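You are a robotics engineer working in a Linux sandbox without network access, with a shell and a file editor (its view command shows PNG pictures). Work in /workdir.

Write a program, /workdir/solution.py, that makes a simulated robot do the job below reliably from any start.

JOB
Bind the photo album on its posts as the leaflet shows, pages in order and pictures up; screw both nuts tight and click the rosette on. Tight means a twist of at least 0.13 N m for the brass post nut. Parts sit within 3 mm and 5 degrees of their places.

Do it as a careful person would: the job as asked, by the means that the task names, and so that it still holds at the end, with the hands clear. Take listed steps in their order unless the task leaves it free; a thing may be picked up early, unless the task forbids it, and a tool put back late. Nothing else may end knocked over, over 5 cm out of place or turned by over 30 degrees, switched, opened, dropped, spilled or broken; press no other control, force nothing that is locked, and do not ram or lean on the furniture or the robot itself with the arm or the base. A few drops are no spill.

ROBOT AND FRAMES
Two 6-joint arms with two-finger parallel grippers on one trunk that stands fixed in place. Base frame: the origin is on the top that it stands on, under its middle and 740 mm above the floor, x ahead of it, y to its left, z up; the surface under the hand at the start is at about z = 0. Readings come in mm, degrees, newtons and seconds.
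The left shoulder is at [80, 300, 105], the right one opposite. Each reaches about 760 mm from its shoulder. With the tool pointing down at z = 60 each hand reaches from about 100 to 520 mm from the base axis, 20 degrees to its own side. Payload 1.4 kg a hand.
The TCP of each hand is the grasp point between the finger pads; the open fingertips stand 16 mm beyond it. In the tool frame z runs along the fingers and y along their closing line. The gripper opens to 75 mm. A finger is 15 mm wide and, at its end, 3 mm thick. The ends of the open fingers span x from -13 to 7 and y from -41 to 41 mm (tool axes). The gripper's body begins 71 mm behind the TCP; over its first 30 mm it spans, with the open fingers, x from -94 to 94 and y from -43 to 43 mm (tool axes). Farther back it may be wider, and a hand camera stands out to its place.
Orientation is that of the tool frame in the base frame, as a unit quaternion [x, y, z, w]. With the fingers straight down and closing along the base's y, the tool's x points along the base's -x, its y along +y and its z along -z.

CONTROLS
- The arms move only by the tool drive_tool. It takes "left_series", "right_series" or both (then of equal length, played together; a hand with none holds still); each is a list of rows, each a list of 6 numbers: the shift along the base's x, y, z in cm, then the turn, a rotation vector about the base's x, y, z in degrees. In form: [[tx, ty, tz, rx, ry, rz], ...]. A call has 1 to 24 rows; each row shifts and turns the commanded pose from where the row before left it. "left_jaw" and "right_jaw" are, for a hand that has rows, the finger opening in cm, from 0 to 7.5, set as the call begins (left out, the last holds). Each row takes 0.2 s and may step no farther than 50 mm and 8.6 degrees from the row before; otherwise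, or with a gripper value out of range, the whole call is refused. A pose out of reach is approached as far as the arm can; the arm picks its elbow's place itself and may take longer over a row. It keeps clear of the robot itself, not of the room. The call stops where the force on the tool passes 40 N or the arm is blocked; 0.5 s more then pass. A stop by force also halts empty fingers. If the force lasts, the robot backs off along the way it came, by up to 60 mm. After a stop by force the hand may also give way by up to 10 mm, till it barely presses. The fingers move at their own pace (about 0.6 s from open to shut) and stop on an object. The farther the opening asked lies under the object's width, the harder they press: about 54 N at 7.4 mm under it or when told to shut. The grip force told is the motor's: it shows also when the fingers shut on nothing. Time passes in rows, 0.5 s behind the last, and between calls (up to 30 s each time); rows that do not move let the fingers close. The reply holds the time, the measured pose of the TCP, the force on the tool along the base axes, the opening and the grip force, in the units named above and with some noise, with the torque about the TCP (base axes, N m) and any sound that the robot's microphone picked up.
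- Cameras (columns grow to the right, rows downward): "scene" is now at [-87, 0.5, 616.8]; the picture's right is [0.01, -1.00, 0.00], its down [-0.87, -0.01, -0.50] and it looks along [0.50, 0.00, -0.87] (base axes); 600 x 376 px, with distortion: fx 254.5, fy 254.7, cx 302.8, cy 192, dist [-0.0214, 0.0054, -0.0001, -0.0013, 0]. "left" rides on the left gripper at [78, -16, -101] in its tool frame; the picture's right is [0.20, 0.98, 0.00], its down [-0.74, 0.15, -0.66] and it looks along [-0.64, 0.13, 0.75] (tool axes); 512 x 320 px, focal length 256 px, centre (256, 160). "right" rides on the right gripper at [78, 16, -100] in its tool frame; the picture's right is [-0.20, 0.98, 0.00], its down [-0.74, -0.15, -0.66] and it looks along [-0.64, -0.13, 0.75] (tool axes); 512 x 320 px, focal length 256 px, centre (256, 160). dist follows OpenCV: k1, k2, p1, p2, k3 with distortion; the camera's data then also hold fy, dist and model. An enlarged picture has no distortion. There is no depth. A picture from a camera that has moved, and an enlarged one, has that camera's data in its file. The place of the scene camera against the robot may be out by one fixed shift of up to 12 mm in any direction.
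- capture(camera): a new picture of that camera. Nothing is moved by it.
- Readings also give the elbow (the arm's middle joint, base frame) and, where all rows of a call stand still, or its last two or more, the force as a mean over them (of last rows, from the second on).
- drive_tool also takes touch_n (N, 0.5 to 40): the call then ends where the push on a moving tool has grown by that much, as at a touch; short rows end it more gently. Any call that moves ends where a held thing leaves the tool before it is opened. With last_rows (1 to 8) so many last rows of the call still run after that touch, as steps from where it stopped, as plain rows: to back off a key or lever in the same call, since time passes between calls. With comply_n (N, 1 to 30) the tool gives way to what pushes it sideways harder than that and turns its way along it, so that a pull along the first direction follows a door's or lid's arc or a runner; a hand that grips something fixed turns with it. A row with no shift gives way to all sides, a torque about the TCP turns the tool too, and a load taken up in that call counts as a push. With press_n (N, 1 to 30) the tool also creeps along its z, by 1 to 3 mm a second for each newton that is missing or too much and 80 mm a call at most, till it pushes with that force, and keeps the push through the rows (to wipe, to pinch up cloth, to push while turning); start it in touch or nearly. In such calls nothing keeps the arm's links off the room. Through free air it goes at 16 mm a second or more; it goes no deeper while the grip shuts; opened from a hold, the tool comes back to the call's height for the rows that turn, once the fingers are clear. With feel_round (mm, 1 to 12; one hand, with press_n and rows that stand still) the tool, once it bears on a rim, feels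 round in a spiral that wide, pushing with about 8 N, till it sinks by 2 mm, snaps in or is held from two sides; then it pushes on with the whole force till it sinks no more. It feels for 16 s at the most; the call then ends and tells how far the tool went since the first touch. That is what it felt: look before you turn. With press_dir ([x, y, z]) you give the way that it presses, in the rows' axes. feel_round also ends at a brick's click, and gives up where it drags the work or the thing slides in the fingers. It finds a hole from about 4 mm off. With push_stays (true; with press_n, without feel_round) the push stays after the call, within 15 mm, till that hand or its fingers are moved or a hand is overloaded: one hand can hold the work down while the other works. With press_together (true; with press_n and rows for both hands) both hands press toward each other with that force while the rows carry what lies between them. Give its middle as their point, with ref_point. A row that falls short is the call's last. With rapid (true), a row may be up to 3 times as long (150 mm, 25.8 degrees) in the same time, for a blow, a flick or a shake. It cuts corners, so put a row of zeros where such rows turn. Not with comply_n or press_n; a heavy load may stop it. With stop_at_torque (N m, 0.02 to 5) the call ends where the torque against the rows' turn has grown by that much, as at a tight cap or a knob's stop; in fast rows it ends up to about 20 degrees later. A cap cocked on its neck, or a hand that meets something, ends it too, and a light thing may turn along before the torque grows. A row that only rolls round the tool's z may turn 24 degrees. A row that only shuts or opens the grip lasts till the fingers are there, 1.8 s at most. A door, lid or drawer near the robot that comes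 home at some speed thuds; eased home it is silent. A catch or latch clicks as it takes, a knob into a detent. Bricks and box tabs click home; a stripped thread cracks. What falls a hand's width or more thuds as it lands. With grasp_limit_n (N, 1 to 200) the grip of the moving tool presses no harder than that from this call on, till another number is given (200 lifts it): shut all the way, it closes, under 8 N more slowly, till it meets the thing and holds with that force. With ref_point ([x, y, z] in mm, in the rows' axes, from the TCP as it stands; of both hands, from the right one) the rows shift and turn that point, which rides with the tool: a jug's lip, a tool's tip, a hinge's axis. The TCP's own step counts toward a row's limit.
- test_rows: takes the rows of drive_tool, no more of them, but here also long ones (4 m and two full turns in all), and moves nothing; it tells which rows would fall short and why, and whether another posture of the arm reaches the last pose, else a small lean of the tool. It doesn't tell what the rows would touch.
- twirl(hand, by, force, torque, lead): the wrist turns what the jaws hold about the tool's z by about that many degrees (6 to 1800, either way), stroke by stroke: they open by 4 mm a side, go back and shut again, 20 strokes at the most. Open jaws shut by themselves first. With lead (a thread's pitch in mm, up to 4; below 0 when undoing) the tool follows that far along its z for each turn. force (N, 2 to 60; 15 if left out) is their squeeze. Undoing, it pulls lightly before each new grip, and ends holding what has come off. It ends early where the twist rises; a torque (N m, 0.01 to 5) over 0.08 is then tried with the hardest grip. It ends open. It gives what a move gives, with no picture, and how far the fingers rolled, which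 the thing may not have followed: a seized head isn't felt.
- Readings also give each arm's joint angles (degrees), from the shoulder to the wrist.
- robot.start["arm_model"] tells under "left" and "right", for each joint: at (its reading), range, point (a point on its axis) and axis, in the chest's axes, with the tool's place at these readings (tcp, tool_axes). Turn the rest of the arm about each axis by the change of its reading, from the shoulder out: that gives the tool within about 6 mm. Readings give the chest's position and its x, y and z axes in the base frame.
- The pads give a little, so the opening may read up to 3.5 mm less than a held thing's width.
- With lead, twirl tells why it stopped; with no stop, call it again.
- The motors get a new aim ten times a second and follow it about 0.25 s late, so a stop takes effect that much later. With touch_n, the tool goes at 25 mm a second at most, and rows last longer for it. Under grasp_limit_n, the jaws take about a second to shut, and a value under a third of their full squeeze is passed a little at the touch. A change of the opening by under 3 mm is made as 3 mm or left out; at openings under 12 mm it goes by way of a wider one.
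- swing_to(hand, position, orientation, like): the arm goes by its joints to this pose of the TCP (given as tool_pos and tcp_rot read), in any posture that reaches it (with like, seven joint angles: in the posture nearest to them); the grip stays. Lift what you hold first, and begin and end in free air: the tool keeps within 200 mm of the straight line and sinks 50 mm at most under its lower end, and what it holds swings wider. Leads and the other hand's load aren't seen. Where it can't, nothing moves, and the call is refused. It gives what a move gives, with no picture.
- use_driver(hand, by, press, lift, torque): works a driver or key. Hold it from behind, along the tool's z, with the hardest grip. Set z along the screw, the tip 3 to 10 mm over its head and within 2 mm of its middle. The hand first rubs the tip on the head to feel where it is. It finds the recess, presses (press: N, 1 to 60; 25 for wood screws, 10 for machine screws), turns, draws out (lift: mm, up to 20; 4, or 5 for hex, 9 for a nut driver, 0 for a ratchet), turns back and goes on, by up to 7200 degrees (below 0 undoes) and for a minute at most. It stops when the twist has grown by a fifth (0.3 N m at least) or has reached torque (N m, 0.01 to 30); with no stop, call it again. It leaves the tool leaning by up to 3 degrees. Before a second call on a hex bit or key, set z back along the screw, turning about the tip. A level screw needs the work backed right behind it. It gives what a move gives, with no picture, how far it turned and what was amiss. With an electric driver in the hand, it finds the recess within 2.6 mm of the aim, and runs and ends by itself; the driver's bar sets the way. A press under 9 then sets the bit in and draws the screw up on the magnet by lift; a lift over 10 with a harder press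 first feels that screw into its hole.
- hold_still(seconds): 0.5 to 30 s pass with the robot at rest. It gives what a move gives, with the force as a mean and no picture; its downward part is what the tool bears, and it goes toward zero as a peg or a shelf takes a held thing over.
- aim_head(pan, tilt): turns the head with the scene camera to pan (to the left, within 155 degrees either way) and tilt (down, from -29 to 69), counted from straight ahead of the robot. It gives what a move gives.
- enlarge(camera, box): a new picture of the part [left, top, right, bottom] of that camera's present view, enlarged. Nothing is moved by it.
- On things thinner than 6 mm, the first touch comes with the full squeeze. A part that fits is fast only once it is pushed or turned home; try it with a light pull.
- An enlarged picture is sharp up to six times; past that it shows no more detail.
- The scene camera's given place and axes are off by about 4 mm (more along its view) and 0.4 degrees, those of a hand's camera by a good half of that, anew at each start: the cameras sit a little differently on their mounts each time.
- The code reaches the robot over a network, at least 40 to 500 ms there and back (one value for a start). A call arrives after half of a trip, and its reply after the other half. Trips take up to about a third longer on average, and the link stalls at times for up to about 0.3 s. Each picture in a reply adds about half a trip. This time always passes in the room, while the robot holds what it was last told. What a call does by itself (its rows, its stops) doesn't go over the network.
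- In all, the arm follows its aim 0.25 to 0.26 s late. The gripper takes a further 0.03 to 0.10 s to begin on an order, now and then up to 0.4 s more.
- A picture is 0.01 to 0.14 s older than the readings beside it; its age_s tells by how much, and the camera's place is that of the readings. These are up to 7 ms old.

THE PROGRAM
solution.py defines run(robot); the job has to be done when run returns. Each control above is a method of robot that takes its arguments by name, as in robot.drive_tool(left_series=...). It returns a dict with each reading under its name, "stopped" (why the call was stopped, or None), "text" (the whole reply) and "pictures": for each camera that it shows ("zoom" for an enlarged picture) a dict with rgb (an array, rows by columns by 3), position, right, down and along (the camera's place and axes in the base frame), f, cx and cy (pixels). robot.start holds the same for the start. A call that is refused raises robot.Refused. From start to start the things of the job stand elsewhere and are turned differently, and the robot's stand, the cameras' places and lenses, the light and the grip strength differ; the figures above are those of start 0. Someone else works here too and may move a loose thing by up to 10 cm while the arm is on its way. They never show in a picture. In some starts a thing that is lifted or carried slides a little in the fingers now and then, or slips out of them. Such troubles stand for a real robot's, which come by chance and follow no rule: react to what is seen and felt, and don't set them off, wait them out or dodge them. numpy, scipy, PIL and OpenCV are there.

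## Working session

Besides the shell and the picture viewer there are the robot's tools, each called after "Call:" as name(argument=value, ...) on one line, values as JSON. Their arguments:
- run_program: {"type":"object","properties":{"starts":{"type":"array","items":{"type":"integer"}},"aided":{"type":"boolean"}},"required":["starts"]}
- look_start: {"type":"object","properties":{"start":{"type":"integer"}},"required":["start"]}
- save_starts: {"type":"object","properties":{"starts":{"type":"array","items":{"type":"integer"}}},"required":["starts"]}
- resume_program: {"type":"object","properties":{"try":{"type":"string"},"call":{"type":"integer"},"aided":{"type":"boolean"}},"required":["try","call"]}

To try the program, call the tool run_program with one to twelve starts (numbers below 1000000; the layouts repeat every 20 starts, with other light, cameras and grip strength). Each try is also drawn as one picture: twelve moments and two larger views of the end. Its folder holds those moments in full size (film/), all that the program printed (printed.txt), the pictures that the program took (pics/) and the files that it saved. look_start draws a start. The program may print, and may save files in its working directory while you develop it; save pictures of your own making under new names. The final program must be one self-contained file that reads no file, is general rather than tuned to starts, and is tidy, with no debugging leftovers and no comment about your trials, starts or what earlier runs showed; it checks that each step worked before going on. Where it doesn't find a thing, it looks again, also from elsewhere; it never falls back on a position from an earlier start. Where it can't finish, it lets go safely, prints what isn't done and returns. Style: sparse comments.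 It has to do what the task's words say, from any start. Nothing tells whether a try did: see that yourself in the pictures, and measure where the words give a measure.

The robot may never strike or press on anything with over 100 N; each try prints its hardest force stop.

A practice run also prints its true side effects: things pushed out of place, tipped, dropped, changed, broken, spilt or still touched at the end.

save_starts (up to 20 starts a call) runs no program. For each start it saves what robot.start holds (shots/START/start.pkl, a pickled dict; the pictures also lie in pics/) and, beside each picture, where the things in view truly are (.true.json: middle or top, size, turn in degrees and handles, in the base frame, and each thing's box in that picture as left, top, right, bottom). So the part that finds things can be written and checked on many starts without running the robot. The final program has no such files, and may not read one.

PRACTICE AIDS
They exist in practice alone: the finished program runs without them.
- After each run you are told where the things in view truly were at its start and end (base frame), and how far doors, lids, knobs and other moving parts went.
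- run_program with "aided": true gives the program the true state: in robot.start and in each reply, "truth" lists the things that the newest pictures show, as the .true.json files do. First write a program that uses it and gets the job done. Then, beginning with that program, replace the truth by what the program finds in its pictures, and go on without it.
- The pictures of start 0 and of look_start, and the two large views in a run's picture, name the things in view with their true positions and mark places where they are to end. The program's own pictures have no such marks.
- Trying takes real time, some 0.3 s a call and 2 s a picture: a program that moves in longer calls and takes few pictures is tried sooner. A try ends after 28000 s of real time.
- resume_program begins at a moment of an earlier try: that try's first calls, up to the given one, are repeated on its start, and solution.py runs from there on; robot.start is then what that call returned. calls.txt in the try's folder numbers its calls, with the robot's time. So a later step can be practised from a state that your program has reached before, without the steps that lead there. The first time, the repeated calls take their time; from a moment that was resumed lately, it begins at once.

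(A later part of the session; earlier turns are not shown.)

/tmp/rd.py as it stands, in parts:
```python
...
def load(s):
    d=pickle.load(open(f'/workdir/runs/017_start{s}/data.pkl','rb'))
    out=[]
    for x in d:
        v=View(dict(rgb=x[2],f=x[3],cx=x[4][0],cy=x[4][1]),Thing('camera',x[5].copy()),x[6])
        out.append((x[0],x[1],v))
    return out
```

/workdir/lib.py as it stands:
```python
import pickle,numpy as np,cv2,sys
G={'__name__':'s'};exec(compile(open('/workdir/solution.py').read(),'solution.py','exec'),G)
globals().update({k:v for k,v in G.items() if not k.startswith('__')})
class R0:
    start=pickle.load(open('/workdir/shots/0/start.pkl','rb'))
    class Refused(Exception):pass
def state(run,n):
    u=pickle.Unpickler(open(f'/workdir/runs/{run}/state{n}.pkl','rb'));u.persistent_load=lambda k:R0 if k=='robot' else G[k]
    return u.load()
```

View /tmp/m.png

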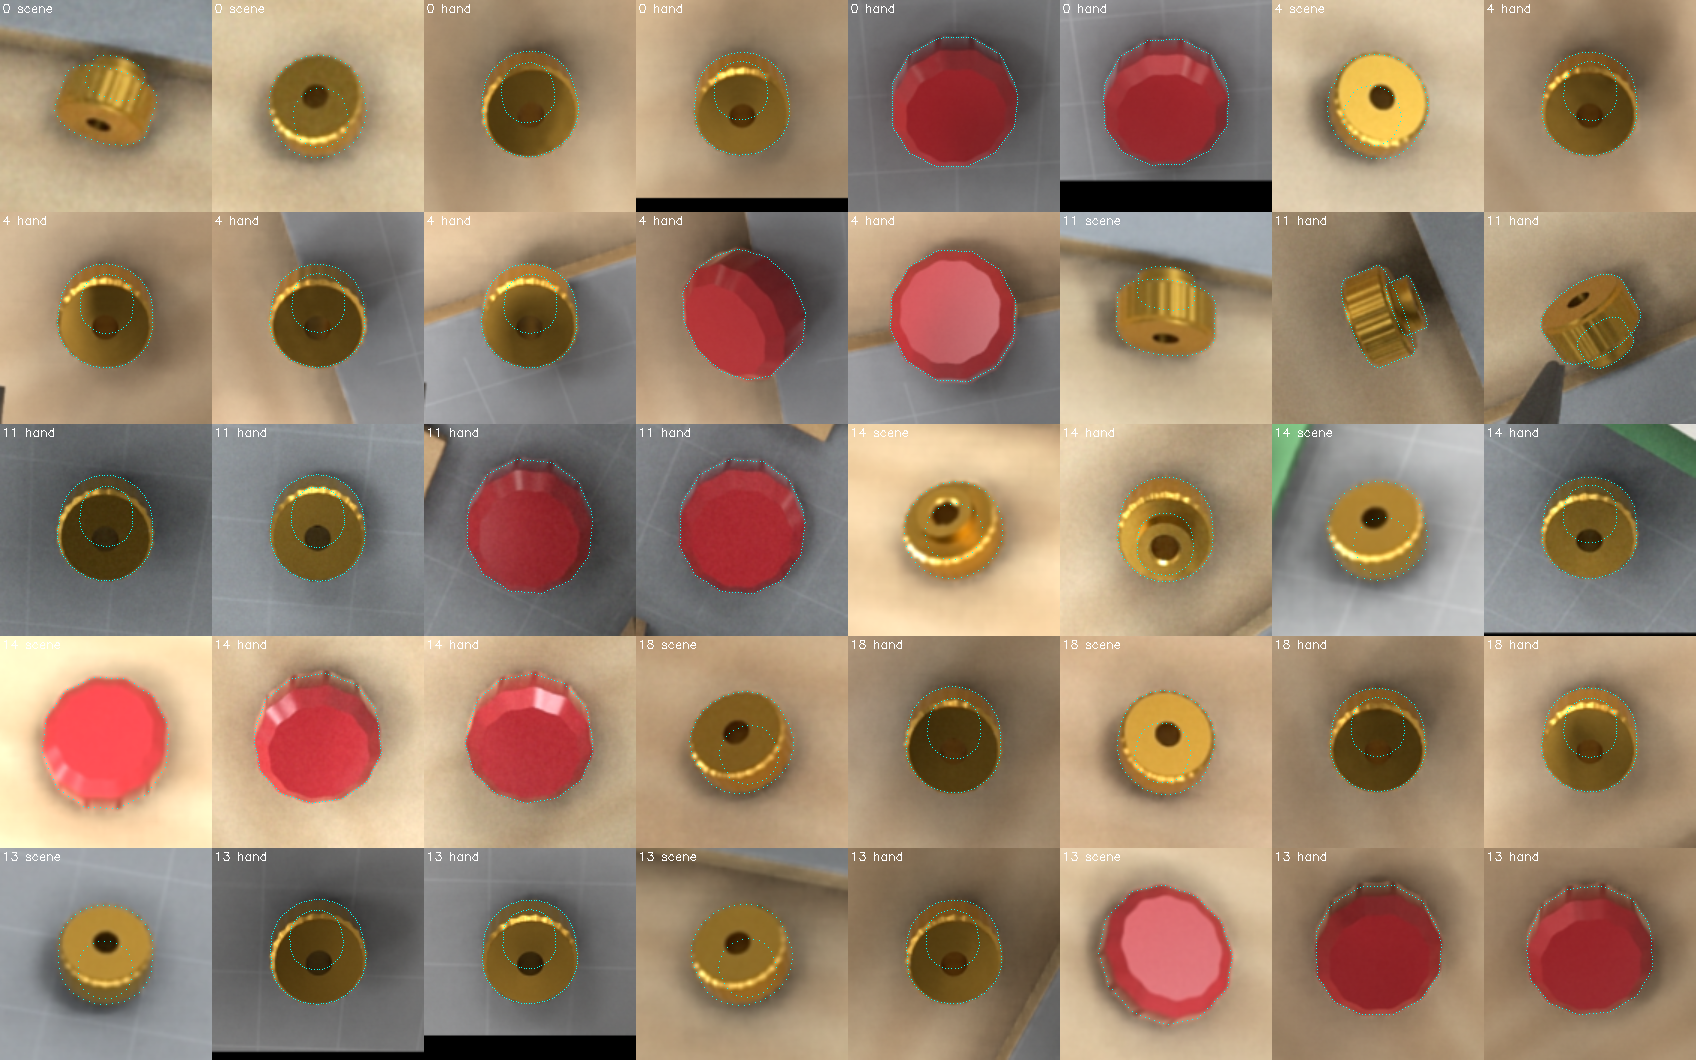

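```bash
cd /workdir; grep -h -i "fall short\|out of reach" runs/018_start18/log.txt runs/017*/log.txt | cut -c1-400 | head -8; python3 - <<'E'
from lib import *
r=pickle.load(open('runs/018_start18/rec.pkl','rb'))
k=0
for c in r[1:]:
    if c and c[0]=='test_rows':
        k+=1
        if k in(1,30,60): print({a:b for a,b in c[2].items() if not a.startswith(('left_','right_','chest'))})
j=state('016_start0',467)
print(j.__dict__.keys(),[ (t.kind,t.p) for t in j.stack[-2:]],j.back.p,j.posts.p)
for a in j.arms: print(np.degrees(a.limits))
E
```

```text
[45 60s]    reply left None {'left hand out of reach, approached as far as the arm can': "row 6 (row 6: the arm would meet the robot's body; short by 1.0 mm and 6.0 degrees)", 'truth': [{'name': 'blue album page', 'centre': [341.0, 282.0, 23.0], 'size': [150.0, 56.0, 7.0], 'yaw': -90.0, 'tilt': 0, 'foot_top_z': [19.0, 26.0]}, {'name': 'brown spacer strip', 'centre': [255.0, -108.0, 21.0], 'size': 
[46 61s]    reply left None {'left hand out of reach, approached as far as the arm can': "row 1 (row 1: the arm would meet the robot's body; short by 0.0 mm and 3.0 degrees)", 'truth': [{'name': 'blue album page', 'centre': [341.0, 282.0, 23.0], 'size': [150.0, 56.0, 7.0], 'yaw': -90.0, 'tilt': 0, 'foot_top_z': [19.0, 26.0]}, {'name': 'brown spacer strip', 'centre': [255.0, -108.0, 21.0], 'size': 
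[47 62s]    reply left None {'left hand out of reach, approached as far as the arm can': "row 1 (row 1: the arm would meet the robot's body; short by 1.0 mm and 3.0 degrees)", 'truth': [{'name': 'blue album page', 'centre': [341.0, 282.0, 23.0], 'size': [150.0, 56.0, 7.0], 'yaw': -90.0, 'tilt': 0, 'foot_top_z': [19.0, 26.0]}, {'name': 'brown spacer strip', 'centre': [255.0, -108.0, 21.0], 'size': 
[55 72s]    reply left None {'left hand out of reach, approached as far as the arm can': "row 4 (row 4: the arm would meet the robot's body; short by 2.0 mm and 7.0 degrees)", 'truth': [{'name': 'blue album page', 'centre': [341.0, 282.0, 23.0], 'size': [150.0, 56.0, 7.0], 'yaw': -90.0, 'tilt': 0, 'foot_top_z': [19.0, 26.0]}, {'name': 'brown spacer strip', 'centre': [255.0, -108.0, 21.0], 'size': 
[56 72s]    reply left None {'left hand out of reach, approached as far as the arm can': "row 1 (row 1: the arm would meet the robot's body; short by 1.0 mm and 3.0 degrees)", 'truth': [{'name': 'blue album page', 'centre': [341.0, 282.0, 23.0], 'size': [150.0, 56.0, 7.0], 'yaw': -90.0, 'tilt': 0, 'foot_top_z': [19.0, 26.0]}, {'name': 'brown spacer strip', 'centre': [255.0, -108.0, 21.0], 'size': 
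[57 74s]    reply left None {'left hand out of reach, approached as far as the arm can': "row 1 (row 1: the arm would meet the robot's body; short by 1.0 mm and 3.0 degrees)", 'truth': [{'name': 'blue album page', 'centre': [341.0, 282.0, 23.0], 'size': [150.0, 56.0, 7.0], 'yaw': -90.0, 'tilt': 0, 'foot_top_z': [19.0, 26.0]}, {'name': 'brown spacer strip', 'centre': [255.0, -108.0, 21.0], 'size': 
[40 45s]    reply left None {'left hand out of reach, approached as far as the arm can': "row 9 (row 9: the arm would meet the robot's body; short by 7.0 mm and 2.0 degrees)", 'truth': [{'name': 'blue album page', 'centre': [341.0, 332.0, 23.0], 'size': [150.0, 56.0, 7.0], 'yaw': -90.0, 'tilt': 0, 'foot_top_z': [19.0, 26.0]}, {'name': 'brown spacer strip', 'centre': [255.0, -58.0, 21.0], 'size': [
[43 47s]    reply left None {'left hand out of reach, approached as far as the arm can': "row 2 (row 2: the arm would meet the robot's body; short by 3.0 mm and 7.0 degrees)", 'truth': [{'name': 'blue album page', 'centre': [341.0, 332.0, 23.0], 'size': [150.0, 56.0, 7.0], 'yaw': -90.0, 'tilt': 0, 'foot_top_z': [19.0, 26.0]}, {'name': 'brown spacer strip', 'centre': [255.0, -58.0, 21.0], 'size': [
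{'stopped': None, 'text': "left hand would fall short: row 5, 6, 7 (row 5: the arm would meet the robot's body; short by 13.0 mm and 5.0 degrees; no clear posture reaches the last pose from here)", 'left hand would fall short': "row 5, 6, 7 (row 5: the arm would meet the robot's body; short by 13.0 mm and 5.0 degrees; no clear posture reaches the last pose from here)", 'truth': [{'name': 'blue album page', 'centre': [341.0, 382.0, 23.0], 'size': [150.0, 56.0, 7.0], 'yaw': -90.0, 'tilt': 0, 'foot_top_z': [19.0, 26.0]}, {'name': 'brown spacer strip', 'centre': [255.0, -8.0, 21.0], 'size': [150.0, 16.0, 4.0], 'yaw': -90.0, 'tilt': 0, 'foot_top_z': [19.0, 23.0]}, {'name': 'yellow album page', 'centre': [515.0, -8.0, 23.0], 'size': [150.0, 56.0, 7.0], 'yaw': -90.0, 'tilt': 0, 'foot_top_z': [19.0, 26.0]}, {'name': 'brown spacer strip', 'centre': [305.0, -8.0, 21.0], 'size': [150.0, 16.0, 4.0], 'yaw': -90.0, 'tilt': 0, 'foot_top_z': [19.0, 23.0]}, {'name': 'pink album page', 'centre': [515.0, 382.0, 23.0], 'size': [150.0, 56.0, 7.0], 'yaw': -90.0, 'tilt': 0, 'foot_top_z': [19.0, 26.0]}, {'name': 'brown spacer strip', 'centre': [355.0, -8.0, 21.0], 'size': [150.0, 16.0, 4.0], 'yaw': -90.0, 'tilt': 0, 'foot_top_z': [19.0, 23.0]}, {'name': 'green album page', 'centre': [254.0, 382.0, 23.0], 'size': [150.0, 56.0, 7.0], 'yaw': -90.0, 'tilt': 0, 'foot_top_z': [19.0, 26.0]}, {'name': 'brown spacer strip', 'centre': [455.0, 187.0, 21.0], 'size': [150.0, 16.0, 4.0], 'yaw': -90.0, 'tilt': 0, 'foot_top_z': [19.0, 23.0]}, {'name': 'orange album page', 'centre': [428.0, -8.0, 23.0], 'size': [150.0, 56.0, 7.0], 'yaw': -90.0, 'tilt': 0, 'foot_top_z': [19.0, 26.0]}, {'name': 'brown spacer strip', 'centre': [505.0, 187.0, 21.0], 'size': [150.0, 16.0, 4.0], 'yaw': -90.0, 'tilt': 0, 'foot_top_z':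 [19.0, 23.0]}, {'name': 'teal front cover', 'centre': [428.0, 382.0, 24.0], 'size': [150.0, 56.0, 10.0], 'yaw': -90.0, 'tilt': 0, 'foot_top_z': [19.0, 29.0]}, {'name': 'brass post nut', 'centre': [150.0, 266.0, 7.0], 'size': [21.0, 21.0, 14.0], 'yaw': -58.0, 'tilt': 0, 'foot_top_z': [0.0, 14.0]}, {'name': 'brass post nut', 'centre': [156.0, -12.0, 7.0], 'size': [21.0, 21.0, 14.0], 'yaw': 51.0, 'tilt': 0, 'foot_top_z': [0.0, 14.0]}, {'name': 'iron chase', 'centre': [350.0, -417.0, 17.0], 'size': [202.0, 121.0, 16.0], 'yaw': -90.0, 'tilt': 0, 'foot_top_z': [9.0, 25.0]}, {'name': 'letter o block', 'centre': [270.0, -257.0, 21.0], 'size': [36.0, 34.0, 23.0], 'yaw': -96.0, 'tilt': 0, 'foot_top_z': [9.0, 32.0]}, {'name': 'green project board', 'centre': [380.0, -417.0, 9.0], 'size': [565.0, 360.0, 17.0], 'yaw': -90.0, 'tilt': 0, 'foot_top_z': [0.0, 17.0]}], 'pictures': {}}
{'stopped': None, 'text': "left hand would fall short: row 7 (row 7: the arm would meet the robot's body; short by 24.0 mm and 0.0 degrees; no clear posture reaches the last pose from here; it does with the tool turned by [-13.0, 0.0, 7.0] degrees about the base axes)", 'left hand would fall short': "row 7 (row 7: the arm would meet the robot's body; short by 24.0 mm and 0.0 degrees; no clear posture reaches the last pose from here; it does with the tool turned by [-13.0, 0.0, 7.0] degrees about the base axes)", 'truth': [{'name': 'blue album page', 'centre': [341.0, 382.0, 23.0], 'size': [150.0, 56.0, 7.0], 'yaw': -90.0, 'tilt': 0, 'foot_top_z': [19.0, 26.0]}, {'name': 'brown spacer strip', 'centre': [255.0, -8.0, 21.0], 'size': [150.0, 16.0, 4.0], 'yaw': -90.0, 'tilt': 0, 'foot_top_z': [19.0, 23.0]}, {'name': 'yellow album page', 'centre': [515.0, -8.0, 23.0], 'size': [150.0, 56.0, 7.0], 'yaw': -90.0, 'tilt':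 0, 'foot_top_z': [19.0, 26.0]}, {'name': 'brown spacer strip', 'centre': [305.0, -8.0, 21.0], 'size': [150.0, 16.0, 4.0], 'yaw': -90.0, 'tilt': 0, 'foot_top_z': [19.0, 23.0]}, {'name': 'pink album page', 'centre': [515.0, 382.0, 23.0], 'size': [150.0, 56.0, 7.0], 'yaw': -90.0, 'tilt': 0, 'foot_top_z': [19.0, 26.0]}, {'name': 'brown spacer strip', 'centre': [355.0, -8.0, 21.0], 'size': [150.0, 16.0, 4.0], 'yaw': -90.0, 'tilt': 0, 'foot_top_z': [19.0, 23.0]}, {'name': 'green album page', 'centre': [254.0, 382.0, 23.0], 'size': [150.0, 56.0, 7.0], 'yaw': -90.0, 'tilt': 0, 'foot_top_z': [19.0, 26.0]}, {'name': 'brown spacer strip', 'centre': [455.0, 187.0, 21.0], 'size': [150.0, 16.0, 4.0], 'yaw': -90.0, 'tilt': 0, 'foot_top_z': [19.0, 23.0]}, {'name': 'orange album page', 'centre': [428.0, -8.0, 23.0], 'size': [150.0, 56.0, 7.0], 'yaw': -90.0, 'tilt': 0, 'foot_top_z': [19.0, 26.0]}, {'name': 'brown spacer strip', 'centre': [505.0, 187.0, 21.0], 'size': [150.0, 16.0, 4.0], 'yaw': -90.0, 'tilt': 0, 'foot_top_z': [19.0, 23.0]}, {'name': 'teal front cover', 'centre': [428.0, 382.0, 24.0], 'size': [150.0, 56.0, 10.0], 'yaw': -90.0, 'tilt': 0, 'foot_top_z': [19.0, 29.0]}, {'name': 'brass post nut', 'centre': [150.0, 266.0, 7.0], 'size': [21.0, 21.0, 14.0], 'yaw': -58.0, 'tilt': 0, 'foot_top_z': [0.0, 14.0]}, {'name': 'brass post nut', 'centre': [156.0, -12.0, 7.0], 'size': [21.0, 21.0, 14.0], 'yaw': 51.0, 'tilt': 0, 'foot_top_z': [0.0, 14.0]}, {'name': 'iron chase', 'centre': [350.0, -417.0, 17.0], 'size': [202.0, 121.0, 16.0], 'yaw': -90.0, 'tilt': 0, 'foot_top_z': [9.0, 25.0]}, {'name': 'letter o block', 'centre': [270.0, -257.0, 21.0], 'size': [36.0, 34.0, 23.0], 'yaw': -96.0, 'tilt': 0, 'foot_top_z': [9.0, 32.0]}, {'name': 'green project board', 'centre': [380.0, -417.0, 9.0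], 'size': [565.0, 360.0, 17.0], 'yaw': -90.0, 'tilt': 0, 'foot_top_z': [0.0, 17.0]}], 'pictures': {}}
{'stopped': None, 'text': "left hand would fall short: row 5, 6, 7 (row 5: the arm would meet the robot's body; short by 20.0 mm and 9.0 degrees; no clear posture reaches the last pose from here)", 'left hand would fall short': "row 5, 6, 7 (row 5: the arm would meet the robot's body; short by 20.0 mm and 9.0 degrees; no clear posture reaches the last pose from here)", 'truth': [{'name': 'blue album page', 'centre': [341.0, 382.0, 23.0], 'size': [150.0, 56.0, 7.0], 'yaw': -90.0, 'tilt': 0, 'foot_top_z': [19.0, 26.0]}, {'name': 'brown spacer strip', 'centre': [255.0, -8.0, 21.0], 'size': [150.0, 16.0, 4.0], 'yaw': -90.0, 'tilt': 0, 'foot_top_z': [19.0, 23.0]}, {'name': 'yellow album page', 'centre': [515.0, -8.0, 23.0], 'size': [150.0, 56.0, 7.0], 'yaw': -90.0, 'tilt': 0, 'foot_top_z': [19.0, 26.0]}, {'name': 'brown spacer strip', 'centre': [305.0, -8.0, 21.0], 'size': [150.0, 16.0, 4.0], 'yaw': -90.0, 'tilt': 0, 'foot_top_z': [19.0, 23.0]}, {'name': 'pink album page', 'centre': [515.0, 382.0, 23.0], 'size': [150.0, 56.0, 7.0], 'yaw': -90.0, 'tilt': 0, 'foot_top_z': [19.0, 26.0]}, {'name': 'brown spacer strip', 'centre': [355.0, -8.0, 21.0], 'size': [150.0, 16.0, 4.0], 'yaw': -90.0, 'tilt': 0, 'foot_top_z': [19.0, 23.0]}, {'name': 'green album page', 'centre': [254.0, 382.0, 23.0], 'size': [150.0, 56.0, 7.0], 'yaw': -90.0, 'tilt': 0, 'foot_top_z': [19.0, 26.0]}, {'name': 'brown spacer strip', 'centre': [455.0, 187.0, 21.0], 'size': [150.0, 16.0, 4.0], 'yaw': -90.0, 'tilt': 0, 'foot_top_z': [19.0, 23.0]}, {'name': 'orange album page', 'centre': [428.0, -8.0, 23.0], 'size': [150.0, 56.0, 7.0], 'yaw': -90.0, 'tilt': 0, 'foot_top_z': [19.0, 26.0]}, {'name': 'brown spacer strip',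 'centre': [505.0, 187.0, 21.0], 'size': [150.0, 16.0, 4.0], 'yaw': -90.0, 'tilt': 0, 'foot_top_z': [19.0, 23.0]}, {'name': 'teal front cover', 'centre': [428.0, 382.0, 24.0], 'size': [150.0, 56.0, 10.0], 'yaw': -90.0, 'tilt': 0, 'foot_top_z': [19.0, 29.0]}, {'name': 'brass post nut', 'centre': [150.0, 266.0, 7.0], 'size': [21.0, 21.0, 14.0], 'yaw': -58.0, 'tilt': 0, 'foot_top_z': [0.0, 14.0]}, {'name': 'brass post nut', 'centre': [156.0, -12.0, 7.0], 'size': [21.0, 21.0, 14.0], 'yaw': 51.0, 'tilt': 0, 'foot_top_z': [0.0, 14.0]}, {'name': 'iron chase', 'centre': [350.0, -417.0, 17.0], 'size': [202.0, 121.0, 16.0], 'yaw': -90.0, 'tilt': 0, 'foot_top_z': [9.0, 25.0]}, {'name': 'letter o block', 'centre': [270.0, -257.0, 21.0], 'size': [36.0, 34.0, 23.0], 'yaw': -96.0, 'tilt': 0, 'foot_top_z': [9.0, 32.0]}, {'name': 'green project board', 'centre': [380.0, -417.0, 9.0], 'size': [565.0, 360.0, 17.0], 'yaw': -90.0, 'tilt': 0, 'foot_top_z': [0.0, 17.0]}], 'pictures': {}}
dict_keys(['robot', 'head', 'arms', 'loose', 'stack', 'back', 'posts', 'eye', 'hold']) [('spacer', array([380.  ,  91.24,  45.55])), ('cover', array([360.02,  91.44,  49.  ]))] [360.6   91.46   8.84] [360.02  91.44   9.  ]
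[[-148.  173.]
 [ -88.  118.]
 [   2.  175.]
 [ -88.   88.]
 [   2.  178.]
 [-118.  118.]]
[[-148.  173.]
 [ -88.  118.]
 [   2.  175.]
 [ -88.   88.]
 [   2.  178.]
 [-118.  118.]]
```

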